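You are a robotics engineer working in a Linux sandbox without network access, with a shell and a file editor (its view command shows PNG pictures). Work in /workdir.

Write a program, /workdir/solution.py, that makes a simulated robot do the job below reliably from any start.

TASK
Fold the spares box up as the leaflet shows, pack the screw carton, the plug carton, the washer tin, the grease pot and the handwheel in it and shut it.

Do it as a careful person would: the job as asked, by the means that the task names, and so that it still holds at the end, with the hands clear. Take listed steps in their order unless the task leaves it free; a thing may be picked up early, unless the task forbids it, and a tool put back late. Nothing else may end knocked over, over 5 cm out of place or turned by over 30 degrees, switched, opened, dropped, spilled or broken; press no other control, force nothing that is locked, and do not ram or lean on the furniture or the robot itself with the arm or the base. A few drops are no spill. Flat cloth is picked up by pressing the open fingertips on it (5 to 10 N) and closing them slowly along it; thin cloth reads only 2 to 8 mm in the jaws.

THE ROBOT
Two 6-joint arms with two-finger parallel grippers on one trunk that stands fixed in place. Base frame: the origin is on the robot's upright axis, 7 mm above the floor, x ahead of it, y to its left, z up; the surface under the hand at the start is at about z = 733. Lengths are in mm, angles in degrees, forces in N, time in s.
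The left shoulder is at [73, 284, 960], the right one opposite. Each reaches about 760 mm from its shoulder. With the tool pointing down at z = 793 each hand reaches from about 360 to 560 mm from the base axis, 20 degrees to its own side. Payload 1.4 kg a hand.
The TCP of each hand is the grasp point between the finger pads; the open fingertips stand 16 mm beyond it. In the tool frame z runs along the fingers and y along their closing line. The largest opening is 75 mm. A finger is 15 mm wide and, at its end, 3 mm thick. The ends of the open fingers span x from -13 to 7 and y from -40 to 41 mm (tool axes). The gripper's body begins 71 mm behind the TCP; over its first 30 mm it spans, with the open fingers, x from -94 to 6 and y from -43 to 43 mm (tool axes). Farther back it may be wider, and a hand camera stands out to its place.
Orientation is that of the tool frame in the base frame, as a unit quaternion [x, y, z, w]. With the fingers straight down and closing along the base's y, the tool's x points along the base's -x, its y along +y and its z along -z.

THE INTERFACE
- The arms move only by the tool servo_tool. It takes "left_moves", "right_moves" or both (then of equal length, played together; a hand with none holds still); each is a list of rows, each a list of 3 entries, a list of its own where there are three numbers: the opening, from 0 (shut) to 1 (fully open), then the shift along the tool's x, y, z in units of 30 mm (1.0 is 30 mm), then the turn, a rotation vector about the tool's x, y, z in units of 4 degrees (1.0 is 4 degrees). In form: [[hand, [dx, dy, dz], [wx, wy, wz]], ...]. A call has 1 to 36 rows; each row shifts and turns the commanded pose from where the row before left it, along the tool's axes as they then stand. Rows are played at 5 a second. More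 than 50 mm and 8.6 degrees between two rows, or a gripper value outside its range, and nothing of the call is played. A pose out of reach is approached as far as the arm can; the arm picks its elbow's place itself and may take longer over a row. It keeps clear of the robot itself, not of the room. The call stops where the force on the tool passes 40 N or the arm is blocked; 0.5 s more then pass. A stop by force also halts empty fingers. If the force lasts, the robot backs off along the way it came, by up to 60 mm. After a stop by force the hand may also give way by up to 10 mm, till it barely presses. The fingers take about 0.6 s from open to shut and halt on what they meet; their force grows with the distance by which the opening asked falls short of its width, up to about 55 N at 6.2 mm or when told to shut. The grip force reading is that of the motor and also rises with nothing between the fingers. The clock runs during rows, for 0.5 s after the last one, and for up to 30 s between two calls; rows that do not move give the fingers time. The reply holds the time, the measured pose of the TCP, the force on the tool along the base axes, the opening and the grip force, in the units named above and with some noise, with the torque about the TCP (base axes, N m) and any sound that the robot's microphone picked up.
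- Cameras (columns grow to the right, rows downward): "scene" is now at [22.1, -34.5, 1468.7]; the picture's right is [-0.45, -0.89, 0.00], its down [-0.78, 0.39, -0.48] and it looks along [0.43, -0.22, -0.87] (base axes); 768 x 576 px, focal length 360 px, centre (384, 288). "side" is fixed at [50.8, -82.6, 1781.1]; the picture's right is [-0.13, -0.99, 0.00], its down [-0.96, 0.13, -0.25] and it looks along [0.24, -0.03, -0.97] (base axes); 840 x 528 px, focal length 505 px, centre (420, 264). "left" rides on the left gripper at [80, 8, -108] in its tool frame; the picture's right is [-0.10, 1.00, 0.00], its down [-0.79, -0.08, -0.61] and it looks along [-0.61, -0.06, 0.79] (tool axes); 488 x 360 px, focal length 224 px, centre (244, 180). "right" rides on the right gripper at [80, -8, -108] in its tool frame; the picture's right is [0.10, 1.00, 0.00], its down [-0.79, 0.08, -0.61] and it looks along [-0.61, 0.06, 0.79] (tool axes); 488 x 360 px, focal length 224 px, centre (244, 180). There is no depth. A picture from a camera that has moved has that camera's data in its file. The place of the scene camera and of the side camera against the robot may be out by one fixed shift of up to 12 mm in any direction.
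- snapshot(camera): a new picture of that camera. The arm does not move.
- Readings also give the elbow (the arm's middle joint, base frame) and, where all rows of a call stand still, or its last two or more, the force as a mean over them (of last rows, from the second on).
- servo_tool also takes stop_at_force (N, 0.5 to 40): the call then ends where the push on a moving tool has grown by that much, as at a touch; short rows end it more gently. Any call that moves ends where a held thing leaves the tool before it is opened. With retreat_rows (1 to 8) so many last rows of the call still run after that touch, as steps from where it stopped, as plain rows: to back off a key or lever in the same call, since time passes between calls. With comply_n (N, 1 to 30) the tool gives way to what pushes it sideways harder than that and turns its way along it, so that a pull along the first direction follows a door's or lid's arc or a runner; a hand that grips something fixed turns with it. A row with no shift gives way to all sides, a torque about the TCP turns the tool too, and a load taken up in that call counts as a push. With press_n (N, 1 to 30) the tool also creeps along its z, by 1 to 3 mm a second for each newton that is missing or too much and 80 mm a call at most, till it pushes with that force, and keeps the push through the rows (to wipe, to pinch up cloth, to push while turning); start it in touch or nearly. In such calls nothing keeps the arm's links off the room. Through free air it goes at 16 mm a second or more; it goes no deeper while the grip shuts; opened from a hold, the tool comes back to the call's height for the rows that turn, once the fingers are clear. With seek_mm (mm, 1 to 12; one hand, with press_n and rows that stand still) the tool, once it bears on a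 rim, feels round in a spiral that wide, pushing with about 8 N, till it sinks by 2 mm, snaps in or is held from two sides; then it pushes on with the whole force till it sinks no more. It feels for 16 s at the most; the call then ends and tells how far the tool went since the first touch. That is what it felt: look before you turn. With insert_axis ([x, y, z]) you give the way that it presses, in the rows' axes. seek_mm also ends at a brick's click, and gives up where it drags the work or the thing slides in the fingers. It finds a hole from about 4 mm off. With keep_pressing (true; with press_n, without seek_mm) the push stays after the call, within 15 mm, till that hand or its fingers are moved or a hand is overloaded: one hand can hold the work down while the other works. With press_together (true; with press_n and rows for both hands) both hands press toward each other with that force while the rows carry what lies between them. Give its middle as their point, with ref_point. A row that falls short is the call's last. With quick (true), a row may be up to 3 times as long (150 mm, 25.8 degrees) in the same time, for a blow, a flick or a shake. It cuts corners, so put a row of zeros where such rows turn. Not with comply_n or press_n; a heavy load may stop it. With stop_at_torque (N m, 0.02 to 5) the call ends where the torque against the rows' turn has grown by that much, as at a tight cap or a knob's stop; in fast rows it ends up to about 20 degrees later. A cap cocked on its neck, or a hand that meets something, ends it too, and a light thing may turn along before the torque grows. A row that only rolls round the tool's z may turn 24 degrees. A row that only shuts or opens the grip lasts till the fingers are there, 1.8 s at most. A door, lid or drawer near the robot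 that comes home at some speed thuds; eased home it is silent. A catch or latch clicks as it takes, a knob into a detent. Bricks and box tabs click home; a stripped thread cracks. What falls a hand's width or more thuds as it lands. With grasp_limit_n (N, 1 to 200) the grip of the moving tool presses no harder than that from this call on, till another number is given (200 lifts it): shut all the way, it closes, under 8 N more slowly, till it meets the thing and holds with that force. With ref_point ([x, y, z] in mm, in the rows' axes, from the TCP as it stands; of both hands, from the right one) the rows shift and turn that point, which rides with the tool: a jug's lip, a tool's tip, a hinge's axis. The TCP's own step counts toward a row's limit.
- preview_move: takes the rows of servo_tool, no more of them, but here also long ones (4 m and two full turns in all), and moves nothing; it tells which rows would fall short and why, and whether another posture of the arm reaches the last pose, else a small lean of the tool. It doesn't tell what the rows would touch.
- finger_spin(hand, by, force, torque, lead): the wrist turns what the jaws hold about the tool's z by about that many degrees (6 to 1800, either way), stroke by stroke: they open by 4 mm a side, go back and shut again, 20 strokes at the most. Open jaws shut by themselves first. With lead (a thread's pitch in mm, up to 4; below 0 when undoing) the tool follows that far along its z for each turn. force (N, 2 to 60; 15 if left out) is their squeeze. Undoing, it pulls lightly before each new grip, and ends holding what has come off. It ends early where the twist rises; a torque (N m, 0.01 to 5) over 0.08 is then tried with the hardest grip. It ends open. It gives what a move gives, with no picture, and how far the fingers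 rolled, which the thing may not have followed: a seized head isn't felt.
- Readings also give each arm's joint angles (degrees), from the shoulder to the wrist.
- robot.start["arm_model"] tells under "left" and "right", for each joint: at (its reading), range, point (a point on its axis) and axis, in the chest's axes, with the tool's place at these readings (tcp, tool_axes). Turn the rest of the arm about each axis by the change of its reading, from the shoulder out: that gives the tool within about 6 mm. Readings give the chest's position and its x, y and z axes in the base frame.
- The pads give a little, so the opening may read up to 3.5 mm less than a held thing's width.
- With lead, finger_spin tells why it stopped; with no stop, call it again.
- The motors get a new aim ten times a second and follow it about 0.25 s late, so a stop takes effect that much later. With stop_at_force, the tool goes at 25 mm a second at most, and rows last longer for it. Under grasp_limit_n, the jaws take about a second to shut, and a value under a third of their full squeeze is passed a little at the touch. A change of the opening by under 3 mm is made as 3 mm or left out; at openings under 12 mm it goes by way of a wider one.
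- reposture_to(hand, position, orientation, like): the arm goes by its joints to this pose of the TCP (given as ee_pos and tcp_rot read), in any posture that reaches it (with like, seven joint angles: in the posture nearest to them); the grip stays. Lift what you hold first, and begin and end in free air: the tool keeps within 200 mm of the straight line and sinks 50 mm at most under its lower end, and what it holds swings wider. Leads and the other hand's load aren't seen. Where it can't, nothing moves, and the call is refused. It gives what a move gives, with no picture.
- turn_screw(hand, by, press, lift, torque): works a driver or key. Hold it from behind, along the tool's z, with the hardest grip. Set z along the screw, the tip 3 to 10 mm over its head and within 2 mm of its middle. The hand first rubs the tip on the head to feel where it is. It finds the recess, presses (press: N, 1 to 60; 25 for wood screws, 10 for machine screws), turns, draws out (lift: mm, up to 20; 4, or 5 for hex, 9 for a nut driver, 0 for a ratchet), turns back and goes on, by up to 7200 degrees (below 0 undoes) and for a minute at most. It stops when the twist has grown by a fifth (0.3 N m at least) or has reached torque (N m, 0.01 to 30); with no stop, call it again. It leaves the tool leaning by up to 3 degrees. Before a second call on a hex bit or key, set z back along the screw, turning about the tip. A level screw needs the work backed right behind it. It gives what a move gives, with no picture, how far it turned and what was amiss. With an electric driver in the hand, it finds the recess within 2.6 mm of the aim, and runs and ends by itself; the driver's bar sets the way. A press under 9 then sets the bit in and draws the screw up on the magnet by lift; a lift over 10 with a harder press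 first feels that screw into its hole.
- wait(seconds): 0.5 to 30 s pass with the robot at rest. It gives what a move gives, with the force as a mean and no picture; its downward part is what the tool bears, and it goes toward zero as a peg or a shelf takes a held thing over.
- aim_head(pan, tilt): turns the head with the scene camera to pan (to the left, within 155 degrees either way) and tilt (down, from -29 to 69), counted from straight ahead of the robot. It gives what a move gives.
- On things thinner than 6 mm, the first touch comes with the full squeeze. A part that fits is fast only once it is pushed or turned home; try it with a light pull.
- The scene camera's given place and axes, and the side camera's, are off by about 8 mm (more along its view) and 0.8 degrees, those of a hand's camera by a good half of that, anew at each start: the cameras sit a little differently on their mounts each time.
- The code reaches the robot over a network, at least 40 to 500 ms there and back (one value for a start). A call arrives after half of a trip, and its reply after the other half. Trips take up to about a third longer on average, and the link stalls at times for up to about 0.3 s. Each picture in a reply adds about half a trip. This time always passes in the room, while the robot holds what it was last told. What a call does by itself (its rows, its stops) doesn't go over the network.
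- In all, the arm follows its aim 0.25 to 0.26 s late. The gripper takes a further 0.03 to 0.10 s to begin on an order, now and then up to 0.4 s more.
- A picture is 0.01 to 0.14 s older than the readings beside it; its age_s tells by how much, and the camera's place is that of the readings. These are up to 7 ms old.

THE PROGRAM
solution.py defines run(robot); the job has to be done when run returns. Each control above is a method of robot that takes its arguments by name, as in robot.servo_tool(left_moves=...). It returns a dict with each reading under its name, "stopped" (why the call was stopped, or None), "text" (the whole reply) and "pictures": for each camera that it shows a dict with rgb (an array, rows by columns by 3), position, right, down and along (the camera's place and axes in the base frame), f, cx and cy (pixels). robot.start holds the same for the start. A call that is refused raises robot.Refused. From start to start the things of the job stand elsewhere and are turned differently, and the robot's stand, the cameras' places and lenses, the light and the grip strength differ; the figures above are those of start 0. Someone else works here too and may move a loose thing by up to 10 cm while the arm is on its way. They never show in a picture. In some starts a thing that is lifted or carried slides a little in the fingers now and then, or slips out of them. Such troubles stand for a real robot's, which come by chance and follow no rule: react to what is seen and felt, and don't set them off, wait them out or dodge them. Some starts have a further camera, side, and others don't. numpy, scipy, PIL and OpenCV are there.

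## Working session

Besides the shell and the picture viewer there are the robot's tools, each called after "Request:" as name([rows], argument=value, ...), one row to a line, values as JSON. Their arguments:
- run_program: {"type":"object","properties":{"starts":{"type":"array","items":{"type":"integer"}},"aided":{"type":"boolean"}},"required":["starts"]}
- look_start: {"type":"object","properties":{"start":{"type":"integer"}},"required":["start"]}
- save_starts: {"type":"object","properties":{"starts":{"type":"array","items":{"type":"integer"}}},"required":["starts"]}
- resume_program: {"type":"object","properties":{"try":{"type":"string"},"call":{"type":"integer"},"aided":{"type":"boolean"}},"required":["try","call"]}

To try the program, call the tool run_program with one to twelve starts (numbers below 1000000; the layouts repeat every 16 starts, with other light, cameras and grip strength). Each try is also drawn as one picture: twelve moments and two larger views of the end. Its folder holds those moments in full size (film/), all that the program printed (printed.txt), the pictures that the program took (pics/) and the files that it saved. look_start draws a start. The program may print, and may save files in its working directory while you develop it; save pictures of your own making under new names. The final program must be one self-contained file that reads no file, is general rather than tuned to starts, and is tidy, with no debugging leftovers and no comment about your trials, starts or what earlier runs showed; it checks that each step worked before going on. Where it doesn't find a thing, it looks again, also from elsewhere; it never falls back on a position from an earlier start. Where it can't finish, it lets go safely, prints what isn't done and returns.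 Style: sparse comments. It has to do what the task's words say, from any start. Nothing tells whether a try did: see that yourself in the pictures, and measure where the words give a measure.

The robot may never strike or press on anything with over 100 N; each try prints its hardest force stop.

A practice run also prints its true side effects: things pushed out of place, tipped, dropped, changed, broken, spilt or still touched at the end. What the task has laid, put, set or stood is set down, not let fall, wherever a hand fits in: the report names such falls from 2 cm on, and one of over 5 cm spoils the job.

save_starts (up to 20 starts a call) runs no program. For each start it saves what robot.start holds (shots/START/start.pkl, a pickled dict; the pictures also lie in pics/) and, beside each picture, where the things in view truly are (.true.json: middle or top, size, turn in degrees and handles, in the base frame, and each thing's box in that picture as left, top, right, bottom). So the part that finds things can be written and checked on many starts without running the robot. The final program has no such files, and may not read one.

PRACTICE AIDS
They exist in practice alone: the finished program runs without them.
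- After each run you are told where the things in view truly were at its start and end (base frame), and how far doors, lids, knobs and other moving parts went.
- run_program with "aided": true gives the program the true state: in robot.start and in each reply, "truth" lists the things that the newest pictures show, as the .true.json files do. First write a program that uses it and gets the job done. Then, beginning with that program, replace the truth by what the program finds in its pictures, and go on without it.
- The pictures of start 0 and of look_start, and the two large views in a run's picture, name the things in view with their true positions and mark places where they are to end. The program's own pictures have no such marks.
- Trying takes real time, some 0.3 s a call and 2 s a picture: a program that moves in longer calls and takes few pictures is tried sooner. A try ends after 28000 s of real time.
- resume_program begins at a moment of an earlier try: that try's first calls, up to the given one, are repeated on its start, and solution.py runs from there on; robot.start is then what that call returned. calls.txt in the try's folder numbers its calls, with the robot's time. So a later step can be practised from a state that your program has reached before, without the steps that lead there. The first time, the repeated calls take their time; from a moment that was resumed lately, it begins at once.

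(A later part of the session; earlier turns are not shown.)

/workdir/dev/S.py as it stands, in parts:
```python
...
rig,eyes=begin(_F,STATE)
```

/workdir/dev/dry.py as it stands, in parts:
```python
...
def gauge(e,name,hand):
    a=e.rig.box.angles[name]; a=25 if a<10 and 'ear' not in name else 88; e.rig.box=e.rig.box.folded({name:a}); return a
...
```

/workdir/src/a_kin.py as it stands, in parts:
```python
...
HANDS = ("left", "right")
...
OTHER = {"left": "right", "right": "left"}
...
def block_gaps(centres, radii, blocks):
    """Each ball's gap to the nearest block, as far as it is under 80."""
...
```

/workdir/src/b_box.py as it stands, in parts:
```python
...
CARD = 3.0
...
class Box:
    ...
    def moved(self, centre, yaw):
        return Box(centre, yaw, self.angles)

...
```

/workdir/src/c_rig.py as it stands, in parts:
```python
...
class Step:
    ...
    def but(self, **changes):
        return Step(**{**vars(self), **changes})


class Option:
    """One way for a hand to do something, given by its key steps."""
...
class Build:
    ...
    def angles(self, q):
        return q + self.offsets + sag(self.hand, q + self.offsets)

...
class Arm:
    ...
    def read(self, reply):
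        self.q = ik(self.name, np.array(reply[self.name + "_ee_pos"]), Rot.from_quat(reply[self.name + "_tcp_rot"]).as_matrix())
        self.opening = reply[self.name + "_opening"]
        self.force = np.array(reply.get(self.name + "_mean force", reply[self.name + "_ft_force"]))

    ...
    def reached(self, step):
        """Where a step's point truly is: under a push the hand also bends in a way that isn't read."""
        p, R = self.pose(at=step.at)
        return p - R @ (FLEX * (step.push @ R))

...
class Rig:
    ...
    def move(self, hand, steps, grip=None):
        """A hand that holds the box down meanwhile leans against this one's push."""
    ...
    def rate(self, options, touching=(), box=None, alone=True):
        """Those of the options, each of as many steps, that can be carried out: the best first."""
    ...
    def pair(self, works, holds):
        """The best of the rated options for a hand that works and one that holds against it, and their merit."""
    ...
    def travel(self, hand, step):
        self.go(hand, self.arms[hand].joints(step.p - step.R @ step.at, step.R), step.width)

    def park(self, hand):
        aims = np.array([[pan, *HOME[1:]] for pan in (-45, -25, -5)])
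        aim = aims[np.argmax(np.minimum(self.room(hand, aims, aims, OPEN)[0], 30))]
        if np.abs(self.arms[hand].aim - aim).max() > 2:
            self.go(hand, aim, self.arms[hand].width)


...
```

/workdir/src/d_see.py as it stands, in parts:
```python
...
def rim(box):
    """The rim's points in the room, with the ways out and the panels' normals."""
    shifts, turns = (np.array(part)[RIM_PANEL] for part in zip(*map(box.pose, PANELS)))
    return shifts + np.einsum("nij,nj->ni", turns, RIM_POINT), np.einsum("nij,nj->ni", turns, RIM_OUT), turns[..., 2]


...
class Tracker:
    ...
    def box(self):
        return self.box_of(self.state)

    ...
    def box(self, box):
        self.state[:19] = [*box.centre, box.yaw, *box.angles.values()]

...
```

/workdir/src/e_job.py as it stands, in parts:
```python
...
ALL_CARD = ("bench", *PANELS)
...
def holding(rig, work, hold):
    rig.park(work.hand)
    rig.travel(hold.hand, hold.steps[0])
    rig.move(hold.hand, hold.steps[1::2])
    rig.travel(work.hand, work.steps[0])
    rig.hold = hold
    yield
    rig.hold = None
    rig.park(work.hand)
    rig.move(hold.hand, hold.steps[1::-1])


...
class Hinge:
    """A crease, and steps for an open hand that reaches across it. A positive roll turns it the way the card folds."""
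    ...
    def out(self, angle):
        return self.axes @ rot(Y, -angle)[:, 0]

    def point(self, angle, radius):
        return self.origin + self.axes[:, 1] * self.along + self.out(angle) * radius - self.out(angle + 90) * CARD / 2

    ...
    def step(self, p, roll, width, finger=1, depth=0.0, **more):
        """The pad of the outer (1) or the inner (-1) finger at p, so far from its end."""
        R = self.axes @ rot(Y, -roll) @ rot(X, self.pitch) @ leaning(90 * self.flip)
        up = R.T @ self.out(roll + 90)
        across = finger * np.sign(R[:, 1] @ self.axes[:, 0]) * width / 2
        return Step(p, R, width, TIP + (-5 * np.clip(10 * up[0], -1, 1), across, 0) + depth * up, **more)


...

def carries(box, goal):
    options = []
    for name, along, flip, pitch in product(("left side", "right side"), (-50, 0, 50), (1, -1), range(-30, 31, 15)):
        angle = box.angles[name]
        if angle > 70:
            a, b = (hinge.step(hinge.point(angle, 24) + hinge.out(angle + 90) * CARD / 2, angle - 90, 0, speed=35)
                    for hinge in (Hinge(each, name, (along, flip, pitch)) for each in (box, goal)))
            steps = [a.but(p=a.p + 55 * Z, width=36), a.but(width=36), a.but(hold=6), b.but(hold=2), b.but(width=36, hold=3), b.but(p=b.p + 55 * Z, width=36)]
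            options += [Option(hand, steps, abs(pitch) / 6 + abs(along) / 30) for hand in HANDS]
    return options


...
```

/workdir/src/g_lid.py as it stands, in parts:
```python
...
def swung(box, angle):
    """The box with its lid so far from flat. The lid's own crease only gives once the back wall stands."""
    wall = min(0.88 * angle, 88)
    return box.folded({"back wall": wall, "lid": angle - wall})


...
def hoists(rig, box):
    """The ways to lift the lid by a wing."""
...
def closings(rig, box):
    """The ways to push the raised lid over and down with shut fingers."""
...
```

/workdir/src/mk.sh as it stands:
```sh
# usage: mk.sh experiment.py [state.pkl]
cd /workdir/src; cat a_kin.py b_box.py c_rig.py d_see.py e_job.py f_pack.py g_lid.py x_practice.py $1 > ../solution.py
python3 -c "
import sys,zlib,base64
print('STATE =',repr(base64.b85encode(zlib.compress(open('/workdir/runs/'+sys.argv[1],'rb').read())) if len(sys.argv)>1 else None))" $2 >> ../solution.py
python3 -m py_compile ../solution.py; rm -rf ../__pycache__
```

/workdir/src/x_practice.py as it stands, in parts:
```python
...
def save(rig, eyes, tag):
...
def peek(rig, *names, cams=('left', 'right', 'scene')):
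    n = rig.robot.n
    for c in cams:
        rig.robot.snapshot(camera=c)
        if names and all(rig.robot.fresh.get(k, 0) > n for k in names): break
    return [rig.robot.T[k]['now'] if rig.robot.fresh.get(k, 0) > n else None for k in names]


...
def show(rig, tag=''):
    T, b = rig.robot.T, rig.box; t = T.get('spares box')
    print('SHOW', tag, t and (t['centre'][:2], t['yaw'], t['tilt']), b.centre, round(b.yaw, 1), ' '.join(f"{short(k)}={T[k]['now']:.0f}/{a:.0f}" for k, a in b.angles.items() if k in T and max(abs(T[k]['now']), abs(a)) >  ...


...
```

```bash
cd /workdir/src; cat d_see.py
```

```text
# ---------------------------------------------------------------- seeing

BENCH_HEIGHT = 740.0
MOUNTS = {"left": ((79.7, 8.1, -108.1), (-0.4974, -0.5472, 1.6015)), "right": ((80.7, -8.3, -107.3), (-0.5342, -0.4841, 1.4144))}
FINGER_OUTLINE = np.array([(9.8, 19, -48), (6, 7.5, -10.5), (6, 2.7, 16), (6, 0, 16), (-7, 0, 16), (-40, -0.3, -34)])


def rim_samples():
    """Points along the edges of each panel, the way out of the panel there, and whether that edge is a cut one."""
    rows = []
    for index, (_, _, _, flat) in enumerate(PANELS.values()):
        for a, b in zip(flat, np.roll(flat, -1, 0)):
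            out = unit(np.cross(b - a, Z))
            out *= np.sign(out @ (a - flat.mean(0)))
            for point in np.linspace(a, b, 2 * int(np.linalg.norm(b - a) / 7) + 1)[1::2]:
                cut = all(cv2.pointPolygonTest(np.float32(other[3][:, :2]), tuple((point + out)[:2]), False) < 0 for other in PANELS.values())
                rows.append((index, point, out, cut))
    return [np.array(column) for column in zip(*rows)]


RIM_PANEL, RIM_POINT, RIM_OUT, RIM_CUT = rim_samples()


def rim(box):
    """The rim's points in the room, with the ways out and the panels' normals."""
    shifts, turns = (np.array(part)[RIM_PANEL] for part in zip(*map(box.pose, PANELS)))
    return shifts + np.einsum("nij,nj->ni", turns, RIM_POINT), np.einsum("nij,nj->ni", turns, RIM_OUT), turns[..., 2]


class Lens:
    def __init__(self, place, axes, f, centre):
        self.place, self.axes, self.f, self.centre = place, axes, f, centre

    def pixels(self, points):
        seen = (points - self.place) @ self.axes
        return np.clip(seen[..., :2] * self.f / np.maximum(seen[..., 2:], 1.0), -2e4, 2e4) + self.centre

    def on_level(self, pixels, z):
        rays = (pixels - self.centre) / self.f @ self.axes.T[:2] + self.axes[:, 2]
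        return self.place + rays * (z - self.place[2]) / np.minimum(rays[..., 2:], -0.05)

    def edges(self, points, alongs, outs):
        """The pixels of points on edges, and the edges' normals in the picture."""
        at = self.pixels(points)
        normals = unit(self.pixels(points + alongs) - at)[:, ::-1] * (-1, 1)
        return at, normals * np.sign(((self.pixels(points + outs) - at) * normals).sum(1))[:, None]


def sample(image, pixels):
    return map_coordinates(image, [pixels[..., 1], pixels[..., 0]], np.float32, order=1)


def across(image, at, normals, offsets):
    return sample(image, at[:, None] + normals[:, None] * np.reshape(offsets, (-1, 1)))


class View:
    """A picture with its colours sorted. The green of the bench tells the camera's colour cast."""

    def __init__(self, camera, picture, q=None, cast=None):
        self.camera, self.picture, self.q, self.mount = camera, picture, q, np.zeros(3)
        self.rgb = cv2.GaussianBlur(np.float32(picture["rgb"]), (0, 0), 0.8)
        r, g, b = np.moveaxis(self.rgb, 2, 0)
        warm, golden = (r - g) / (r + g + 8), (g - b) / (g + b + 8)
        bench = (warm < -0.025) & (golden > 0.02)
        if bench.sum() > (500 if cast is None else 5000):
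            cast = np.median([warm[bench], golden[bench]], 1) - (-0.095, 0.04)
        self.cast = cast
        self.warm, self.golden = np.subtract([warm, golden], np.reshape((0.02, 0.06) if cast is None else cast, (2, 1, 1)))
        self.ruddy = r - g
        self.card = (np.abs(self.warm - 0.095) < 0.05) & (np.abs(self.golden - 0.135) < 0.08)
        self.green = (self.warm < -0.045) & (self.golden > -0.04)
        level = np.median(np.r_[g[self.green | self.card], 90])
        self.pale = (np.abs(self.warm + 0.005) < 0.04) & (g > 1.05 * level)
        patches = cv2.connectedComponents(np.uint8(self.rgb.max(2) < 0.6 * level))[1]
        self.dark = ~np.isin(patches, [0, *patches[-1]])
        self.kind = np.float32(self.card) - (self.green | self.pale)

    def lens(self, errors):
        """The errors are the camera's turn, that of its focal length in percent, and those of what carries it."""
        picture = self.picture
        if self.camera == "scene":
            place = picture["position"] + errors[4:]
            axes = turned(errors[:3]) @ Rot.from_matrix(np.transpose([picture[key] for key in ("right", "down", "along")])).as_matrix()
        else:
            p, R = Build(self.camera, errors[4:]).pose(self.q)
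            place = p + R @ (MOUNTS[self.camera][0] + self.mount)
            axes = R @ turned(errors[:3]) @ Rot.from_rotvec(MOUNTS[self.camera][1]).as_matrix()
        return Lens(place, axes, picture["f"] * (1 + errors[3] / 100), np.array([picture["cx"], picture["cy"]]) - 0.5)

    def cover(self, lens, box):
        mask = np.zeros(self.card.shape, np.uint8)
        for name in PANELS:
            cv2.fillPoly(mask, [np.int32(lens.pixels(box.outline(name)).round())], 1)
        return mask

    def skyline(self, lens, box):
        """Which of the rim's points lie on the box's outline, with their pixels and normals."""
        points, outs, faces = rim(box)
        alongs = np.cross(outs, faces)
        aside = np.cross(alongs, points - lens.place)
        aside *= np.sign((aside * outs).sum(1))[:, None]
        lift = np.sign((aside * faces).sum(1))[:, None] * CARD / 2
        at, normals = lens.edges(points + lift * faces, alongs, unit(aside))
        free = across(self.cover(lens, box), at, normals, (2, 5, 8)).max(1) == 0
        free &= (at > 3).all(1) & (at < 2 * lens.centre - 3).all(1)
        return free, at[free], normals[free]

    def card_edges(self, at, normals, reach):
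        """How far along each normal the card ends; nan where it doesn't."""
        offsets = np.arange(-reach - 3, reach + 3.1, 0.5)
        kind, ruddy = (across(image, at, normals, offsets) for image in (self.kind, self.ruddy))
        drop = ruddy[:, 4:-8] - ruddy[:, 8:-4]
        score = drop * (kind[:, :-12] > 0.5) * (kind[:, 12:] < -0.5) * (1 - 0.5 * np.abs(offsets[6:-6]) / reach)
        rows, k = np.arange(len(at)), score[:, 1:-1].argmax(1) + 1
        before, peak, after = drop[rows, k - 1], drop[rows, k], drop[rows, k + 1]
        found = (score[rows, k] > 3) & (peak >= np.maximum(before, after))
        return np.where(found, offsets[k + 6] + 0.25 * (before - after) / np.minimum(before - 2 * peak + after, -1e-6), np.nan)


def mount_error(view):
    """How far a hand's camera sits from its nominal place, from the outline of the open fingers."""
    corners = FINGER_OUTLINE + Y * OPEN / 2
    points, alongs = [], []
    for side, (a, b, count) in product((1, -1), zip(corners, corners[1:], (12, 8, 3, 3, 12))):
        points += list(np.linspace(a, b, count + 2)[1:-1] * (1, side, 1))
        alongs += [unit(b - a) * (side, 1, side)] * count
    points, picture = np.array(points), view.picture
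    place, turn = MOUNTS[view.camera]
    lens = Lens(place, Rot.from_rotvec(turn).as_matrix(), picture["f"], np.array([picture["cx"], picture["cy"]]) - 0.5)
    normals = unit(lens.pixels(points + alongs) - lens.pixels(points))[:, ::-1] * (-1, 1)
    slopes = np.gradient(view.rgb[..., :2].max(2))[::-1]

    def contrast(pixels):
        return sum(sample(slope, pixels) * normals[:, k] for k, slope in enumerate(slopes))

    shifts = np.array(list(product(np.arange(-16.5, 17, 1.5), repeat=3)))
    shift = shifts[np.tanh(contrast(lens.pixels(points - shifts[:, None])) / 4).mean(1).argmax()]
    for reach in (4, 2.5, 2):
        tried = lens.pixels(points - shift) + np.multiply.outer(np.arange(-reach, reach + 0.1, 0.25), normals)
        edges = tried[contrast(tried).argmax(0), np.arange(len(points))]
        shift = least_squares(lambda s: ((lens.pixels(points - s) - edges) * normals).sum(1), shift, loss="soft_l1", f_scale=0.4).x
    return shift


class Tracker:
    """A Kalman filter over the box's place and angles and the errors of the cameras and arms."""

    PARTS = {"place": np.r_[0:4], "angles": np.r_[4:19], "scene": np.r_[19:26], "left": np.r_[26:50], "right": np.r_[50:74]}
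    PLAY = np.array([0.1, 0.15, 0.2, 0.4, 0.3, 0.3])
    HAND = np.r_[0.5, 0.5, 0.5, 1, 0.6, 1.5, 1.5, 5, 1.5, 5, PLAY, 12, 6, 6, 0.8, 0.8, 2, 2, 2]

    def __init__(self, box):
        self.state = np.zeros(74)
        self.spread = np.diag(np.r_[12, 12, 8, 2, 0, np.full(14, 0.4), 0.6, 0.6, 0.6, 1, 6, 6, 8, self.HAND, self.HAND] ** 2)
        self.postures = dict.fromkeys(HANDS, 0.0)
        self.box = box

    @staticmethod
    def box_of(state):
        return Box(state[:3], state[3], zip(PANELS, state[4:19]))

    @property
    def box(self):
        return self.box_of(self.state)

    @box.setter
    def box(self, box):
        self.state[:19] = [*box.centre, box.yaw, *box.angles.values()]

    def lens(self, view):
        return view.lens(self.state[self.PARTS[view.camera]])

    def build(self, hand):
        return Build(hand, self.state[self.PARTS[hand][4:]])

    def doubt(self, shift=0.0, turn=0.0, angles=()):
        more = np.r_[shift, shift, 0, turn, [dict(angles).get(name, 0) for name in PANELS]]
        self.spread[:19, :19] += np.diag(more ** 2)

    def loosen(self, hand, q):
        """What is known of the joints' play fades as the arm moves."""
        kept = np.exp(-np.linalg.norm(q - self.postures[hand]) / 60)
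        play = self.PARTS[hand][10:16]
        self.state[play] *= kept
        self.spread[play] *= kept
        self.spread[:, play] *= kept
        self.spread[play, play] += (1 - kept ** 2) * self.PLAY ** 2
        self.postures[hand] = q

    def update(self, view):
        """Fits the box's outline to a picture. Returns how many points of it agree."""
        def outline(state):
            return view.lens(state[self.PARTS[view.camera]]).pixels(rim(self.box_of(state))[0])

        if view.camera in HANDS:
            self.loosen(view.camera, view.q)
        state, first = self.state, outline(self.state)
        slopes = np.zeros((*first.shape, len(state)))
        for k in np.r_[0:19, self.PARTS[view.camera]]:
            slopes[..., k] = (outline(state + 0.05 * np.eye(len(state))[k]) - first) / 0.05
        for reach in (45, 30, 20, 13, 8, 5, 3, 2):
            lens, box = view.lens(state[self.PARTS[view.camera]]), self.box_of(state)
            free, at, normals = view.skyline(lens, box)
            J = np.einsum("ni,nik->nk", normals, slopes[free])
            unsure = 3 * np.sqrt(np.einsum("nk,nk->n", J @ self.spread, J)) + 4
            if reach > 1.5 * unsure.max(initial=4):
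                continue
            off = view.card_edges(at, normals, reach)
            misfit = off + J @ (state - self.state)
            found = np.abs(misfit) < 1.5 * unsure
            J, misfit, left = J[found], misfit[found], off[found]
            for _ in range(6):
                noise = (0.5 + reach / 8) ** 2 * (1 + (4 * left / reach) ** 2) ** (1 if reach > 5 else 2)
                gain = np.linalg.solve(J @ self.spread @ J.T + np.diag(noise), J @ self.spread).T
                left = misfit - J @ gain @ misfit
            state = self.state + gain @ misfit
        agreeing = int((np.abs(left) < 0.8).sum())
        if agreeing < max(10, 0.6 * len(left)):
            return 0
        self.state, self.spread = state, self.spread - gain @ J @ self.spread
        self.spread = (self.spread + self.spread.T) / 2
        return agreeing


class Plan:
    """A picture redrawn from above, as if all of it lay at one height."""

    def __init__(self, view, lens, middle, size, step, yaw=0.0):
        ticks = np.arange(-size / 2, size / 2 + step / 2, step)
        self.view, self.step = view, step
        self.points = middle + ticks[:, None, None] * heading(yaw + 90) + ticks[:, None] * heading(yaw)
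        self.pixels = np.float32(lens.pixels(self.points))

    def of(self, image):
        return cv2.remap(np.float32(image), self.pixels, None, cv2.INTER_LINEAR)

    def stencil(self, polygons, reach):
        n = int(reach / self.step)
        fine = np.zeros((8 * n + 4,) * 2, np.float32)
        for polygon in polygons:
            cv2.fillPoly(fine, [np.int32(polygon[:, :2] * 4 / self.step + 4 * n + 2)], 1)
        return cv2.resize(fine, (2 * n + 1,) * 2, interpolation=cv2.INTER_AREA)

    def best(self, scores):
        k = np.unravel_index(scores.argmax(), scores.shape)
        return scores[k], self.points[k]


def slid(image, stencil):
    return cv2.filter2D(image, -1, stencil, borderType=cv2.BORDER_CONSTANT)


def find_blank(view, z):
    """A tracker for the flat blank, or None."""
    plan = Plan(view, view.lens(np.zeros(7)), np.array([400, 0, z]), 1200, 4)
    card, other = plan.of(view.card), plan.of(view.kind < 0)
    found = []
    for yaw in range(0, 360, 3):
        shape = plan.stencil([Box(0 * Z, yaw).outline(name) for name in PANELS], 400)
        border = cv2.dilate(shape, np.ones((9, 9))) - shape
        found.append((*plan.best(slid(card, shape - 2 * border) - 3 * slid(other, shape)), yaw))
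    trackers = [Tracker(Box(centre, wrap(yaw))) for _, centre, yaw in sorted(found, key=lambda each: -each[0])[:6]]
    counts = [tracker.update(view) for tracker in trackers]
    return trackers[np.argmax(counts)] if max(counts) > 60 else None


def find_room(view, lens, z):
    """The bench, and the walls and the leaflet that stand at it, as blocks."""
    plan = Plan(view, lens, np.array([300, 0, z]), 1600, 3)
    green = cv2.morphologyEx(np.uint8(plan.of(view.green & (view.rgb[..., 1] > 35)) > 0.5), cv2.MORPH_OPEN, np.ones((5, 5)))
    border = plan.points[green > cv2.erode(green, np.ones((3, 3)))]

    def bounds(yaw):
        points = border @ rot(Z, yaw)
        low, high = np.percentile(points, (1.5, 98.5), axis=0)
        return (np.minimum(np.abs(points - low), np.abs(points - high))[:, :2] < 4).sum(), low, high

    yaw = max(np.arange(-20, 70, 0.5), key=lambda yaw: bounds(yaw)[0])
    axes, (_, low, high) = rot(Z, yaw), bounds(yaw)
    along = np.arange(low[1] + 80, high[1], 3.0)
    strip = np.stack(np.broadcast_arrays(high[0] - np.array([[95], [102], [109]]), along, z), -1) @ axes.T
    bare = np.cumsum(sample(np.float32(view.green) + 0.7 * (view.kind >= 0), lens.pixels(strip)).mean(0))
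    edge = along[30 + np.argmax(2 * bare[30:-60] - bare[:-90] - bare[90:] - np.arange(len(bare) - 90) / 20)]
    return [block(0 * Z, axes, low - 40 * Z, high + 300 * Y)], [
        block(0 * Z, axes, (high[0], -2e3, 0), (2e3, 2e3, 2e3)), block(0 * Z, axes, (-500, low[1], 0), (2e3, -2e3, 2e3)),
        block(axes @ (high[0] - 121, edge, z), axes @ rot(Y, 22.2), 0 * Z, (50, 420, 319))]


class Spare:
    """A thing to be packed. It shows its colour between two depths below its top, and may have a mark in the middle.

    One with a hub, given by its width and the height of its foot, is held by that."""

    def __init__(self, size, depths, colour, mark=None, hub=None):
        self.size, self.depths, self.colour, self.mark, self.hub = np.array(size, float), depths, colour, mark, hub
        self.round = size[0] == size[1]
        self.foot, self.yaw = None, 0.0

    def block(self):
        half = self.size * (0.45 if self.round else 0.5)
        return block(self.foot, rot(Z, self.yaw), half * (-1, -1, 0), (*half[:2], self.size[2]))

    def outline(self, yaw):
        if self.round:
            return np.array([heading(deg) for deg in range(0, 360, 20)]) * self.size[0] / 2
        return np.array([(-1, -1, 0), (1, -1, 0), (1, 1, 0), (-1, 1, 0)]) * self.size / 2 @ rot(Z, yaw).T

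    def find(self, view, lens, near, size, walls=()):
        """Looks for it on a square round a point of what it stands on. Returns its foot and yaw, or None."""
        top = near + self.size[2] * Z
        for size, step, turn in ((size, 2, 15), (24, 1, 2)):
            plan = Plan(view, lens, top, size + 110, step)
            own = cv2.morphologyEx(plan.of(self.colour(view)), cv2.MORPH_CLOSE, np.ones((9 // step | 1,) * 2))
            weight = np.float32((np.abs(plan.points - top).max(2) < size / 2) & (block_gaps(plan.points, 10, walls) > 0))
            if self.mark:
                weight *= np.minimum(8 * cv2.blur(plan.of(self.mark(view)), (16 // step + 1,) * 2), 1)
            found = []
            for yaw in (0,) if self.round else range(0, 180, turn):
                rims = lens.on_level(lens.pixels(np.vstack([top + self.outline(yaw) - depth * Z for depth in self.depths])), top[2])
                shape = plan.stencil([cv2.convexHull(np.float32(rims - top)[:, :2].copy())[:, 0]], 70)
                ring = cv2.dilate(shape, np.ones((12 // step + 1,) * 2)) - shape
                found.append((*plan.best(weight * slid(own, shape / shape.sum() - ring / ring.sum())), yaw))
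            score, top, yaw = max(found, key=lambda each: each[0])
        self.score = score
        return (top - self.size[2] * Z, yaw) if score > 0.45 else None


def spares():
    return {
        "screw carton": Spare((68, 44, 22), (0, 22), lambda view: view.golden < -0.1),
        "plug carton": Spare((54, 40, 22), (0, 22), lambda view: (view.golden > 0.3) & (view.warm < 0.25)),
        "washer tin": Spare((46, 46, 20), (0, 0), lambda view: view.pale),
        "grease pot": Spare((40, 40, 24), (0, 8), lambda view: view.warm > 0.25),
        "handwheel": Spare((46, 46, 24), (12, 24), lambda view: view.dark, lambda view: view.golden > 0.17, (22, 12)),
    }


class Eyes:
    """Keeps the rig's knowledge of the box, the spares and its own arms up to date."""

    def __init__(self, rig):
        self.rig, self.tracker = rig, None
        self.casts, self.mounts = {}, {hand: [] for hand in HANDS}

    def view(self, camera):
        reply = self.rig.robot.wait(seconds=0.5)
        view = View(camera, self.rig.robot.snapshot(camera=camera)["pictures"][camera], cast=self.casts.get(camera))
        self.casts[camera] = view.cast
        if camera in HANDS:
            arm, mounts = self.rig.arms[camera], self.mounts[camera]
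            arm.read(reply)
            if len(mounts) < 7 and arm.opening > OPEN - 1:
                mounts.append(mount_error(view))
            view.q, view.mount = arm.posture(), np.median(mounts, 0)
        return view

    def fit(self, view):
        self.tracker.box = self.rig.box
        agreeing = self.tracker.update(view)
        self.rig.box = self.tracker.box
        for hand, arm in self.rig.arms.items():
            arm.build = self.tracker.build(hand)
        return agreeing

    def track(self, *cameras):
        return sum(self.fit(self.view(camera)) for camera in cameras)

    def survey(self):
        rig = self.rig
        for pan, tilt in ((-5, 62), (15, 66), (-25, 55)):
            rig.robot.aim_head(pan=pan, tilt=tilt)
            view = self.view("scene")
            rig.bench, rig.walls = find_room(view, view.lens(np.zeros(7)), BENCH_HEIGHT)
            for hand in HANDS:
                rig.park(hand)
            self.tracker = find_blank(self.view("scene"), BENCH_HEIGHT)
            if self.tracker:
                rig.box = self.tracker.box
                return self.look_round()
        raise Failed("the flat box is not to be seen")

    def look_round(self):
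        rig, view = self.rig, self.view("scene")
        self.fit(view)
        lens, z = self.tracker.lens(view), rig.box.centre[2]
        rig.bench, rig.walls = find_room(view, lens, z)
        for name, spare in spares().items():
            found = spare.find(view, lens, np.array([480, -80, z]), 760, rig.walls)
            if found:
                spare.foot, spare.yaw = found
                rig.spares[name] = spare

    def spot(self, name, camera, size=None):
        """Looks for a spare on a square round its last place, or on all of the bench."""
        rig, view = self.rig, self.view(camera)
        spare, z = rig.spares.get(name) or spares()[name], rig.box.centre[2]
        self.tracker.doubt(1, 0.4)
        self.fit(view)
        found = spare.find(view, self.tracker.lens(view), spare.foot if size else np.array([480, -80, z]), size or 760, rig.walls)
        if found:
            (x, y, _), spare.yaw = found
            spare.foot, rig.spares[name] = np.array([x, y, z + CARD * rig.box.holds(found[0])]), spare
        return bool(found)

    def search(self, name):
        rig = self.rig
        for hand in HANDS:
            rig.park(hand)
        if self.spot(name, "scene"):
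            return
        for x, y in ((0, -300), (0, 0), (150, -450), (-100, -450), (180, -150), (-150, -150)):
            for option in self.lookouts(HANDS, [rig.box.at(x, y, 0)], 60)[:1]:
                with suppress(Failed):
                    rig.travel(option.hand, option.steps[0])
                    if self.spot(name, option.hand) or self.spot(name, "scene"):
                        return
        raise Failed(f"the {name} is not to be seen")

    def lookouts(self, hands, targets, count=150):
        """Free postures from which a hand's camera sees one of these points."""
        rng, options = np.random.default_rng(0), []
        for hand, target, _ in product(hands, targets, range(count)):
            R = leaning(*rng.uniform(0, (360, 360, 38)))
            sight = R @ (-0.45, 0, 0.89)
            if sight[2] < -0.65:
                options.append(Option(hand, [Step(target - sight * rng.uniform(230, 330), R, OPEN, np.array(MOUNTS[hand][0]))]))
        return [option for option in self.rig.rate(options, alone=False) if option.merit > -10]

    def calibrate(self, hand):
        rig, arm = self.rig, self.rig.arms[hand]
        targets = [rig.box.at(x, y, 0) for x, y in ((-90, -120), (90, -120), (100, 100), (0, -100))]
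        steps = [option.steps[0] for option in self.lookouts([hand], targets)]
        goals = np.array([arm.joints(step.p - step.R @ step.at, step.R) for step in steps]).reshape(-1, 6)
        visited, good = [], 0
        while good < 6:
            if len(visited) >= min(len(goals), 14):
                raise Failed(f"the {hand} camera does not find the box")
            novelty = np.linalg.norm(goals[:, None] - visited, axis=2).min(1) if visited else -np.abs(goals - goals.mean(0)).sum(1)
            visited.append(goals[novelty.argmax()])
            with suppress(Failed):
                rig.go(hand, visited[-1], OPEN)
                good += self.track(hand) > 25
        rig.park(hand)
        arm.doubt = 0.0
```

```bash
cd /workdir/src; cat f_pack.py; echo ------; cat x7b.py; echo -----; cat x9.py; echo ----; cat ../dev/P.py ../dev/S.py ../dev/dry.py
```

```text
# ---------------------------------------------------------------- packing

SLOTS = {"screw carton": (-38, 38), "plug carton": (42, 40), "washer tin": (-58, -30), "grease pot": (0, -30), "handwheel": (58, -30)}


def grasps(rig, name, pitches, skews, rolls=(0,), shifts=(0,)):
    """The ways to set the open fingers round a spare, each with the yaw and the width that it then has in them."""
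    spare, options = rig.spares[name], []
    ways = product(range(0, 360, 15), (0,), (0,)) if spare.round else product(range(0, 360, 90), skews, shifts)
    for (side, skew, shift), pitch, roll in product(ways, pitches, rolls):
        length, width = np.roll(spare.size[:2], side // 90)
        width, height = spare.hub or (width, 0)
        R, steep = rot(Z, spare.yaw + side + skew) @ rot(X, roll) @ DOWN @ rot(Y, -pitch), max(pitch - 31, 0)
        fits = min(width + abs(skew) * 0.6, np.hypot(length, width)) < 68 and width * abs(R[2, 1]) < 9
        if fits and abs(shift) <= max(length / 2 - 10 - abs(skew) * width / 100, 0):
            p = spare.foot + shift * heading(spare.yaw + side) + max(height + abs(R[2, 1]) * width / 2, 3 * (pitch - 52)) * Z
            down = Step(p, R, min(1.35 * width + 11 + abs(skew) / 2, OPEN), lowest(R), speed=45)
            over = down.but(p=p + 60 * Z - R[:, 2] * (16 + steep * np.array([6, 6, 1])), R=R @ rot(Y, steep))
            cost = (pitch / 18) ** 2 + (roll / 5) ** 2 + (abs(skew) + abs(shift)) / 2 + width / 3
            options += [Option(hand, [over, down], cost, (spare.yaw + skew, width)) for hand in HANDS]
    return rig.rate(options, ("bench", "walls", "base", name))


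def transfers(rig, name):
    """The ways to take a spare to its slot, the best first."""
    spare, options = rig.spares[name], []
    for grasp, turn in product(grasps(rig, name, (-12, 0, 12, 22, 31), (-12, 0, 12)), range(0, 360, 30 if spare.round else 180)):
        (over, down), (yaw, width) = grasp.steps, grasp.way
        there = down.but(p=rig.box.at(*SLOTS[name], CARD) + down.p - spare.foot, R=rot(Z, rig.box.yaw + turn - yaw) @ down.R, width=width + 14)
        options.append(Option(grasp.hand, [over, there.but(p=there.p + 72 * Z), there], -grasp.merit, down))
    return [option for option in rig.rate(options, ("base", name)) if option.merit > -50]


def stretch(p):
    return np.hypot(p[..., 0] - 60, np.abs(p[..., 1]) - 300)


def draws(rig, name):
    """The ways to slide a spare nearer to the robot and away from what is round it, the best first."""
    spare, (middle, axes, half) = rig.spares[name], rig.bench[0]
    things = rig.walls + rig.box.blocks(["base"]) + [other.block() for other in rig.spares.values() if other is not spare]
    goals = np.array([spare.foot + far * heading(way) for far in (40, 80, 120) for way in range(0, 360, 15)])
    gaps = block_gaps(np.linspace(spare.foot, goals, 9) + 10 * Z, spare.size[0] / 2, things)
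    clear = (gaps.min(0) >= np.minimum(gaps[0], 12)) & ((goals - middle) @ axes[:, 0] > 70 - half[0])
    costs = np.maximum(stretch(goals), 450) / 4 - block_gaps(goals, 90, rig.walls) / 4 - np.minimum(gaps[-1], 40) / 2
    options, pinches = [], grasps(rig, name, (0, 20, 32, 41, 47, 52, 56), range(-48, 49, 12), (-22, -11, 0, 11, 22), (-16, -8, 0, 8, 16))
    for grasp, k in product(pinches[:30], np.flatnonzero(clear)):
        over, down = grasp.steps
        there = down.but(p=down.p + goals[k] - spare.foot)
        options.append(Option(grasp.hand, [over, there.but(p=there.p + 60 * Z), there], costs[k] - grasp.merit, down))
    return rig.rate(options, ("bench", "walls", "base", name))


def shift(rig, name, plan, lifted):
    """Returns whether the spare stayed in the fingers all the way."""
    arm, spare, (over, above, there), down = rig.arms[plan.hand], rig.spares[name], plan.steps, plan.way
    rig.move(arm.name, [down])
    down = down.but(push=np.clip(0.15 * (down.p - arm.reached(down)), -2, 2) - 2 * Z)
    rig.move(arm.name, [down, down.but(width=0, hold=7)], 30 if spare.hub else 14)
    for step in [over, above.but(speed=110)] * lifted + [there.but(push=-1.5 * Z * lifted, hold=1)]:
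        print(round(arm.opening, 1), end=' ')
        if arm.opening < 10:
            break
        rig.move(arm.name, [step.but(width=0)])
    held, (p, R) = arm.opening > 10, arm.pose(arm.aim, down.at)
    rig.move(arm.name, [there.but(p=p, R=R, hold=4), there.but(p=p + max(above.p[2] - p[2], 0) * Z, R=R)])
    spare.foot = spare.foot + held * (there.p - down.p)
    return held


def in_slot(rig, name):
    return np.abs((rig.spares[name].foot - rig.box.at(*SLOTS[name], 0)) @ rig.box.axes[:, :2]).max() < 14


def pack(rig, name):
    eyes, spare, seen_by = rig.eyes, rig.spares[name], None
    for _ in range(24):
        lifts, before = transfers(rig, name), spare.foot
        plan = max(lifts or draws(rig, name), key=lambda option: option.merit + 12 * (option.hand == seen_by), default=None)
        if not plan:
            break
        rig.park(OTHER[plan.hand])
        rig.travel(plan.hand, plan.steps[0])
        if not seen_by:
            if not eyes.spot(name, plan.hand, 260):
                print('unseen', end=' ')
                eyes.search(name)
            elif np.linalg.norm(spare.foot - before) < 25:
                seen_by = plan.hand
            print(f'look{plan.hand[0]}', (spare.foot - before)[:2].round(), round(spare.score, 2), end=' ')
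            continue
        seen_by, held = None, shift(rig, name, plan, bool(lifts))
        if not (held and eyes.spot(name, plan.hand, 60)):
            print('unseen', end=' ')
            eyes.search(name)
        print('at', (spare.foot - rig.box.at(*SLOTS[name], CARD)) @ rig.box.axes, round(spare.score, 2))
        if lifts and held and in_slot(rig, name):
            return
    raise Failed(f"the {name} could not be packed")
------


def roll_step(box, way, wall, top):
    hinge, inner = Hinge(box, "front wall", way), Hinge(box.folded({"front wall": wall, "wall top": min(top * 0.8, 90)}), "inner wall", way)
    total, angle = wall + top, top - min(top * 0.8, 90)
    if total < 100:
        p = inner.point(angle, 44.6) - 19 * Z + 6.3 * hinge.out(0)
    else:
        p = inner.point(angle, np.interp(top,(90,120,150),(27,31,28))) + np.interp(total, (170, 190), (2.7, 0)) * hinge.out(0)
    width = min(55, (hinge.origin - p) @ hinge.out(0) + np.interp(top, (115, 135), (16, 1))) if top > 95 else 55
    push = np.interp(total, (120, 180, 240, 270), (0, 5, 5, 3)) * -Z - 2 * hinge.out(0)
    return hinge.step(p, np.interp(top, (40, 90, 130, 175), (0, -8, -8, 0)), width, -1, push=push, speed=35)


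def edge_steps(hinge, span, force, lean, roll, end):
    edge = hinge.step(hinge.point(0, span), roll, 55, speed=30)
    beside = edge.but(p=edge.p + 9 * hinge.out(0))
    steps = [beside.but(p=beside.p + 35 * Z), beside, beside.but(push=-5 * Z, hold=1), edge.but(push=-(lean + 1) * hinge.out(0) - 3 * Z, hold=2)]
    for angle in np.linspace(0, end, 2 + int(end / 6))[1:]:
        push = force * min(angle / 14, 1) * hinge.out(angle + 90) - lean * hinge.out(angle) * np.interp(angle, (20, 45), (1, 0.4))
        steps.append(hinge.step(hinge.point(angle, span), roll, 55, push=push, speed=25))
    return steps


def square(rig, name, goal):
    options = []
    for way in product((-50, 0, 50), (1, -1), range(-30, 31, 15)):
        hinge = Hinge(rig.box, name, way)
        a, b = (hinge.step(hinge.point(angle, 20) + hinge.out(angle + 90) * CARD / 2, roll, 0, speed=35) for angle, roll in ((rig.box.angles[name], rig.box.angles[name]-90), (goal, goal-90)))
        steps = [a.but(p=a.p + 60 * Z, width=36), a.but(width=36), a.but(hold=5), b.but(push=-2 * Z, hold=2), b.but(width=36, hold=3), b.but(p=b.p + 60 * Z, width=36)]
        options += [Option(hand, steps, abs(way[2]) / 6 + abs(way[0]) / 30) for hand in HANDS]
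    best = rig.choose(options, (name,))
    rig.park(OTHER[best.hand]); rig.travel(best.hand, best.steps[0]); rig.move(best.hand, best.steps[1:], 15)
    rig.eyes.gauge(name, best.hand); show(rig)


def raise_steps(box, way):
    hinge, top = Hinge(box, "front wall", way), Hinge(box.folded({"front wall": 93}), "wall top", way)
    steps = edge_steps(hinge, 100.5, 2.8, 5, -20, 60)
    steps += [hinge.step(hinge.point(a, r), -20, 55, push=4 * hinge.out(a + 90), speed=35) for a, r in ((68, 92), (76, 84), (84, 82), (92, 82), (99, 82))]
    return steps, [hinge.step(top.point(a, 32), -15, 55, push=7 * top.out(a + 90), speed=35) for a in (20, 35, 50, 65)], top


def hoist(rig):
    name='front wall'; box=rig.box; options=[]; N=('front wall','wall top','inner wall'); eyes=rig.eyes
    for way in product((-20,0,20), (1, -1), range(-30, 31, 10)):
        steps, more, _ = raise_steps(box, way)
        options += [Option(hand, steps[:4]+steps[-6::5]+more[-1:], abs(way[2]) / 6 + abs(way[0]) / 40, way) for hand in HANDS]
    work,hold,m=rig.pair(rig.rate(options, ALL_CARD, box), holds(rig, box, list(product((-55,-25,0,25,55),(0,25,50))), 19))
    print(work.hand,work.way,m,box.axes.T @ (hold.steps[1].p - box.centre)); h=work.hand
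    with holding(rig,work,hold):
        eyes.tracker.doubt(3, 1); eyes.track("scene", h)
        hinge=Hinge(rig.box,name,work.way); hinge.name=name; tracing()
        steps, more, top = raise_steps(rig.box, work.way); top.name='wall top'
        first=edge_steps(hinge,100.5,2.5,7.5,-20,8); low=first[3].but(p=first[3].p+5*Z,push=-4*hinge.out(0),speed=15,hold=0)
        rig.move(h,first); print(peek(rig,*N)); rig.move(h,[low,low.but(p=low.p+9*hinge.out(0),push=0*Z)]); print(peek(rig,*N))
        rig.move(h,steps[1:4]); print(peek(rig,*N))
        bend(rig,h,hinge,steps[4:],4,back=False); bend(rig,h,top,more,6,back=False)
        p,R=rig.arms[h].pose(at=TIP); rig.move(h,[steps[-1].but(push=0*Z),steps[-5].but(push=0*Z),steps[-7].but(push=0*Z)])
        eyes.gauge(name,h); show(rig)
    save(rig,eyes,'hoist')


def main(rig, eyes):
    square(rig,'left side',76); square(rig,'right side',76); tracing('left front ear','left side'); turn_in(rig,'left front ear',160); goto(rig,60,-180,10); tracing('right front ear','right side'); turn_in(rig,'right front ear',160)
    if min(rig.box.angles[h+' front ear'] for h in HANDS)<70: return
    goto(rig,40,-205,10)
    save(rig,eyes,'ears')
    front(rig,eyes)


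def front(rig, eyes):
    hoist(rig)
    if rig.box.angles['front wall']<10: return
    name='front wall'; box=rig.box; options=[]; N=('front wall','wall top','inner wall')
    for way in product((-20,0,20), (1, -1), range(-30, 31, 10)):
        steps = [roll_step(box,way,*a) for a in ((25,0),(90,90),(90,175))]; steps[0].p+=40*Z; steps[0].push=0*Z
        options += [Option(hand, steps, abs(way[2]) / 6 + abs(way[0]) / 40, way) for hand in HANDS]
    work,hold,m=rig.pair(rig.rate(options, ALL_CARD, box.folded({k:90 for k in N})), holds(rig, box, list(product((-55,-25,0,25,55),(0,25,50))), 19, 5 * box.crease(name)[1][:, 0]))
    print(work.hand,work.way,m,box.axes.T @ (hold.steps[1].p - box.centre)); h=work.hand
    with holding(rig,work,hold):
        eyes.tracker.doubt(3, 1); eyes.track("scene", h)
        hinge=Hinge(rig.box,name,work.way); a0,t0=rig.box.angles[name],rig.box.angles[N[1]]+rig.box.angles[N[2]]
        path=[*zip(np.linspace(a0,90,6),np.linspace(t0,t0+15,6)),*((90,t) for t in np.arange(180,t0+20,-13)[::-1])]
        s=roll_step(rig.box,work.way,a0,t0); s=s.but(p=s.p+10*hinge.out(0),push=0*Z)
        rig.move(h,[s.but(p=s.p+30*Z),s]); more=np.zeros(3); arm=rig.arms[h]
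        for wall,top in path:
            s=roll_step(rig.box,work.way,wall,top)
            for _ in range(3):
                d=s.but(push=s.push+more); rig.move(h,[d],50); off=s.p-arm.reached(d)
                print(f'\n{wall:.0f} {top:.0f}:',*[t and round(t) for t in peek(rig,*N,'left side','left front ear',cams=(h,OTHER[h],'scene'))],'off%.0f,%.0f'%tuple((off@hinge.axes)[::2]),'P%.0f,%.0f'%tuple((d.push@hinge.axes)[::2]),'F%.0f,%.0f'%tuple((-arm.force@hinge.axes)[::2]),end='')
                more=np.clip(more+off*(0.1,0.1,0.35),(-4,-4,-14),4)
                if np.linalg.norm(off)<6: break
            if abs(off[2])>14: return
        rig.move(h,[d.but(width=0,at=TIP,p=hinge.point(90,17)-4.8*hinge.out(0),hold=6)],50); print('\nshut',arm.opening,peek(rig,*N))
        rig.move(h,[d.but(width=70,at=TIP,p=hinge.point(90,17)-4.8*hinge.out(0),hold=4,push=0*Z)]); print(peek(rig,*N))
        p,R=arm.pose(at=TIP); rig.move(h,[Step(p+70*Z,R,70)])
        eyes.gauge(name,h); show(rig); 
    save(rig,eyes,'front')
-----


def main(rig, eyes):
    N=('front wall','wall top','inner wall'); h='right'; arm=rig.arms[h]; hinge=Hinge(rig.box,N[0],(20,1,10))
    def tell(tag,d): print(tag,peek(rig,*N,cams=(h,OTHER[h],'scene')),arm.opening,((arm.pose(at=d.at)[0]-hinge.origin)@hinge.axes)[::2],'F%.0f,%.0f'%tuple((-arm.force@hinge.axes)[::2]),'H%.0f'%np.linalg.norm(rig.arms[OTHER[h]].force))
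    p=hinge.point(90,12)-7*hinge.out(0)
    d=hinge.step(p,18,0,push=-5*Z,hold=6); rig.move(h,[d],55); tell(55,d)
    for grip in (25,10,4):
        rig.move(h,[d],grip); tell(grip,d)
    d=d.but(width=40,hold=4,push=0*Z,p=p+10*Z); rig.move(h,[d]); tell('open',d)
    d=d.but(width=70); rig.move(h,[d]); tell('open',d)
    p,R=arm.pose(at=TIP); rig.move(h,[Step(p+70*Z,R,70)])
    eyes.gauge(N[0],h); show(rig); save(rig,eyes,'front')
----
import sys,pickle,time,os
sys.dont_write_bytecode=True
for _f in ('a_kin','b_box','c_rig','d_see','e_job','f_pack','g_lid'): exec(compile(open(f'/workdir/src/{_f}.py').read(),f'/workdir/src/{_f}.py','exec'))
np.set_printoptions(precision=1,suppress=True,linewidth=200)
from ut import truth
def scene(n):
    """rig for a layout, in the true frame"""
    class R: start=pickle.load(open(f'/workdir/shots/{n}/start.pkl','rb'))
    rig=Rig(R); T=truth(n); b=T['spares box']; z=b['foot_top_z'][0]; rig.box=Box([*b['centre'][:2],z],b['yaw'])
    v=View('scene',R.start['pictures']['scene']); rig.bench,rig.walls=find_room(v,v.lens(np.zeros(7)),z)
    m,A,h=rig.walls[2]; B=rig.bench[0][1]
    u=(np.array(T['leaflet']['centre'])@B)[1] if 'leaflet' in T else (rig.bench[0][0]@B)[1]-rig.bench[0][2][1]+570
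    rig.walls[2]=(m+B[:,1]*(u-m@B[:,1]),A,h)
    for a in rig.arms.values(): a.doubt=0
    for k,s in spares().items():
        if k in T: s.foot,s.yaw=np.r_[T[k]['centre'][:2],z],T[k]['yaw']; rig.spares[k]=s
    rig.B=B; rig.byaw=bearing(B[:,0]); rig.wall=(rig.bench[0][0]@B)[0]+rig.bench[0][2][0]; rig.end=(rig.bench[0][0]@B)[1]-rig.bench[0][2][1]; rig.leaf=u-210
    return rig
import sys,pickle,numpy as np,os
sys.path.insert(0,'/workdir'); sys.dont_write_bytecode=True
from solution import *
import solution
class _F:
    class Refused(Exception): pass
    start=pickle.load(open('/workdir/shots/0/start.pkl','rb'))
rig,eyes=begin(_F,STATE)
import sys,pickle,numpy as np,time,os
sys.path.insert(0,'/workdir'); sys.dont_write_bytecode=True; os.chdir('/tmp')
import solution as S
class Fake:
    class Refused(Exception): pass
    def __init__(s,n):
        s.start=pickle.load(open(f'/workdir/shots/{n}/start.pkl','rb')); s.r={k:v for k,v in s.start.items() if k!='arm_model'}; s.r['text']=''
    def put(s,h,q): p,R=S.frames(h,q)[2:]; s.r[h+'_ee_pos']=p;s.r[h+'_tcp_rot']=S.Rot.from_matrix(R).as_quat()
    def servo_tool(s,**k):
        for h in S.HANDS: s.put(h,s.rig.arms[h].aim)
        return s.r
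    def __getattr__(s,n): return lambda **k:s.r
S.tracing=S.brief=S.say=S.show=S.save=S.adopt=lambda *a,**k:None
S.peek=lambda rig,*n,**k:[0]*len(n)
S.FLEX*=0
S.Eyes.track=lambda *a:50
def gauge(e,name,hand):
    a=e.rig.box.angles[name]; a=25 if a<10 and 'ear' not in name else 88; e.rig.box=e.rig.box.folded({name:a}); return a
S.Eyes.gauge=gauge
t=time.time(); f=Fake(0); rig,eyes=S.begin(f,S.STATE); f.rig=rig
S.main(rig,eyes)
print('dry ok',round(time.time()-t))
```

```bash
cd /workdir/src; diff x7b.py x7c.py | grep '^>' | cut -c3-; cat x11.py
```

```text
    first = min(top * 0.9, 96)
    hinge, inner = Hinge(box, "front wall", way), Hinge(box.folded({"front wall": wall, "wall top": first}), "inner wall", way)
    total, angle = wall + top, top - first
        p = inner.point(angle, np.interp(top, (90, 120, 160), (27, 31, 37))) + np.interp(total, (170, 190), (2.7, 0)) * hinge.out(0)
    width = min(55, (hinge.origin - p) @ hinge.out(0) + np.interp(top, (115, 135, 160), (16, 5, 8))) if top > 95 else 55
    push = np.interp(total, (120, 180, 230, 250), (0, 5, 5, 3)) * -Z - 2 * hinge.out(0)
    return hinge.step(p, np.interp(top, (40, 90, 120, 160), (0, -8, -8, 14)), width, -1, push=push, speed=35)
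        steps = [roll_step(box,way,*a) for a in ((52,30),(90,90),(90,160))]; steps[0].p+=30*Z; steps[0].push=0*Z
        path=[*zip(np.linspace(a0,90,4),np.linspace(t0,t0+15,4)),*((90,t) for t in np.arange(160,t0+20,-13)[::-1])]
        s=roll_step(rig.box,work.way,a0,t0); s=s.but(p=s.p+12*hinge.out(0),push=0*Z)
        def tell(tag,d): print(tag,peek(rig,*N,cams=(h,OTHER[h],'scene')),arm.opening,((arm.pose(at=d.at)[0]-hinge.origin)@hinge.axes)[::2],'F%.0f,%.0f'%tuple((-arm.force@hinge.axes)[::2]),'H%.0f'%np.linalg.norm(rig.arms[OTHER[h]].force))
                d=s.but(push=s.push+more); rig.move(h,[d],15); off=s.p-arm.reached(d)
            if top>130: tell(top,d)
        save(rig,eyes,'rolled')
        p=hinge.point(90,9)-7*hinge.out(0)
        for grip in (30,55):
            d=hinge.step(p,18,0,push=-5*Z,hold=6); rig.move(h,[d],grip); tell(grip,d)
        d=hinge.step(p,0,0,push=-5*Z,hold=3); rig.move(h,[d],grip); tell('level',d)
        d=d.but(width=70,hold=4,push=0*Z); rig.move(h,[d]); tell('open',d)


def slide(rig, x, y, yaw):
    c = np.array([x, y, rig.box.centre[2]])
    for _ in range(3):
        if np.linalg.norm(c - rig.box.centre) < 12 and abs(yaw - rig.box.yaw) < 4: break
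        carry(rig, c, yaw); rig.eyes.tracker.doubt(15, 8)
        for hand in HANDS: rig.park(hand)
        print('drag', rig.eyes.track('scene'), (rig.box.centre - c)[:2].round(), round(rig.box.yaw - yaw), end=' ')


def main(rig, eyes):
    LID = list(product((-50, 0, 50), (170, 225, 280)))
    turn_up(rig, 'right lid wing', 41.5, 7.1, 93, (50, 15, -20), LID)
    turn_up(rig, 'left lid wing', 41.5, 7.1, 93, (-50, -15, 20), LID); save(rig, eyes, 'wings')
    slide(rig, 535, -190, 48)
    turn_up(rig, 'lid flap', 42, 7.9, 80, (-60, -30, 0, 30, 60), list(product((-55, -25, 0, 25, 55), (245, 280)))); save(rig, eyes, 'flap')
```

```bash
cd /workdir/src; python3 - <<'E'
s=open('e_job.py').read()
s=s.replace("rig.move(hold.hand, hold.steps[1::2])","rig.move(hold.hand, [hold.steps[1], *hold.steps[3:]], 30)")
s=s.replace('''def carries(box, goal):''','''def pinch(box, name, way, angle=None):
    """The fingers shut on a standing wall."""
    hinge, angle = Hinge(box, name, way), angle or box.angles[name]
    return hinge.step(hinge.point(angle, 22) + hinge.out(angle + 90) * CARD / 2, angle - 90, 0, speed=35)


def clamps(rig, box):
    options = []
    for side, *way in product(HANDS, (10, 45), (1, -1), range(-30, 31, 15)):
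        shut = pinch(box, side + " side", way)
        steps = [shut.but(p=shut.p + 55 * Z, width=30), shut.but(width=30, hold=3), shut, shut.but(hold=6), shut.but(push=-7 * Z)]
        options += [Option(hand, steps, abs(way[2]) / 8 - way[0] / 10) for hand in HANDS]
    return rig.rate(options, ALL_CARD, box)


def carries(box, goal):''')
open('e_job.py','w').write(s)
E
cat > x12.py <<'E'


def main(rig, eyes):
    N = ('back wall', 'lid', 'lid flap', 'left lid wing', 'right lid wing')
    best, hold, m = rig.pair(hoists(rig, rig.box), clamps(rig, rig.box)); h = best.hand; print(h, best.merit, m)
    with holding(rig, best, hold):
        rig.move(h, best.steps[1:-2], 15); print(peek(rig, *N))
        rig.move(h, best.steps[-2:]); print(peek(rig, *N)); rig.box = swung(rig.box, 35); eyes.gauge('lid flap', h); show(rig)
    save(rig, eyes, 'up')
    best = closings(rig, rig.box)[0]; h = best.hand; print(h, best.merit); arm = rig.arms[h]
    rig.park(OTHER[h]); rig.travel(h, best.steps[0]); rig.move(h, best.steps[1:5])
    for s in best.steps[5:] + [best.steps[-1].but(push=-f * Z, hold=2) for f in (6, 14, 22, 0)]:
        rig.move(h, [s]); print(peek(rig, *N), ((s.p - arm.reached(s)) @ rig.box.axes).round())
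    rig.move(h, [s.but(p=s.p + 120 * Z)]); print(peek(rig, *N)); eyes.gauge('lid flap', h); show(rig); save(rig, eyes, 'shut')
E
sh mk.sh x12.py 078_start12/ready.pkl; python3 ../dev/dry.py | grep -v '^\[0' | tail
```

```text
Traceback (most recent call last):
  File "/workdir/src/../dev/dry.py", line 21, in <module>
    S.main(rig,eyes)
    ~~~~~~^^^^^^^^^^
  File "/workdir/solution.py", line 1550, in main
    best, hold, m = rig.pair(hoists(rig, rig.box), clamps(rig, rig.box)); h = best.hand; print(h, best.merit, m)
                    ~~~~~~~~^^^^^^^^^^^^^^^^^^^^^^^^^^^^^^^^^^^^^^^^^^^^
  File "/workdir/solution.py", line 477, in pair
    raise Failed("the two hands cannot get there together")
solution.Failed: the two hands cannot get there together
```

```bash
cd /workdir/dev; cat > t5.py <<'E'
from S import *
from collections import Counter
for x,y,yaw in [(523,-170,44),(500,-120,40),(480,-100,30),(460,-120,25),(500,-160,35),(440,-100,20),(480,-180,30)]:
    b=rig.box.moved([x,y,rig.box.centre[2]],yaw)
    H,C=hoists(rig,b),clamps(rig,b)
    try: w,h,m=rig.pair(H,C); r=(w.hand,round(m),((w.steps[1].p-b.centre)@b.axes).round(),((h.steps[1].p-b.centre)@b.axes).round())
    except Failed: r=None
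    sd=lambda o:(o.hand[0],int(np.sign((o.steps[1].p-b.centre)@b.axes[:,0])))
    print(x,y,yaw,round(block_gaps(rim(b)[0],0,rig.walls).min()),dict(Counter(map(sd,H))),dict(Counter(map(sd,C))),r)
E
python3 t5.py
```

```text
523 -170 44 80 {('r', -1): 1} {('r', -1): 8} None
500 -120 40 71 {('r', -1): 2} {('r', -1): 13, ('l', 1): 1} None
480 -100 30 30 {('r', -1): 6} {('r', -1): 17, ('l', 1): 1, ('l', -1): 1} None
460 -120 25 33 {('r', -1): 5} {('r', -1): 17, ('l', 1): 1, ('l', -1): 2} None
500 -160 35 78 {('r', -1): 4} {('r', -1): 13} None
440 -100 20 12 {('r', -1): 2} {('r', -1): 17, ('l', -1): 3, ('l', 1): 1} None
480 -180 30 80 {('r', -1): 5} {('r', -1): 14} None
```

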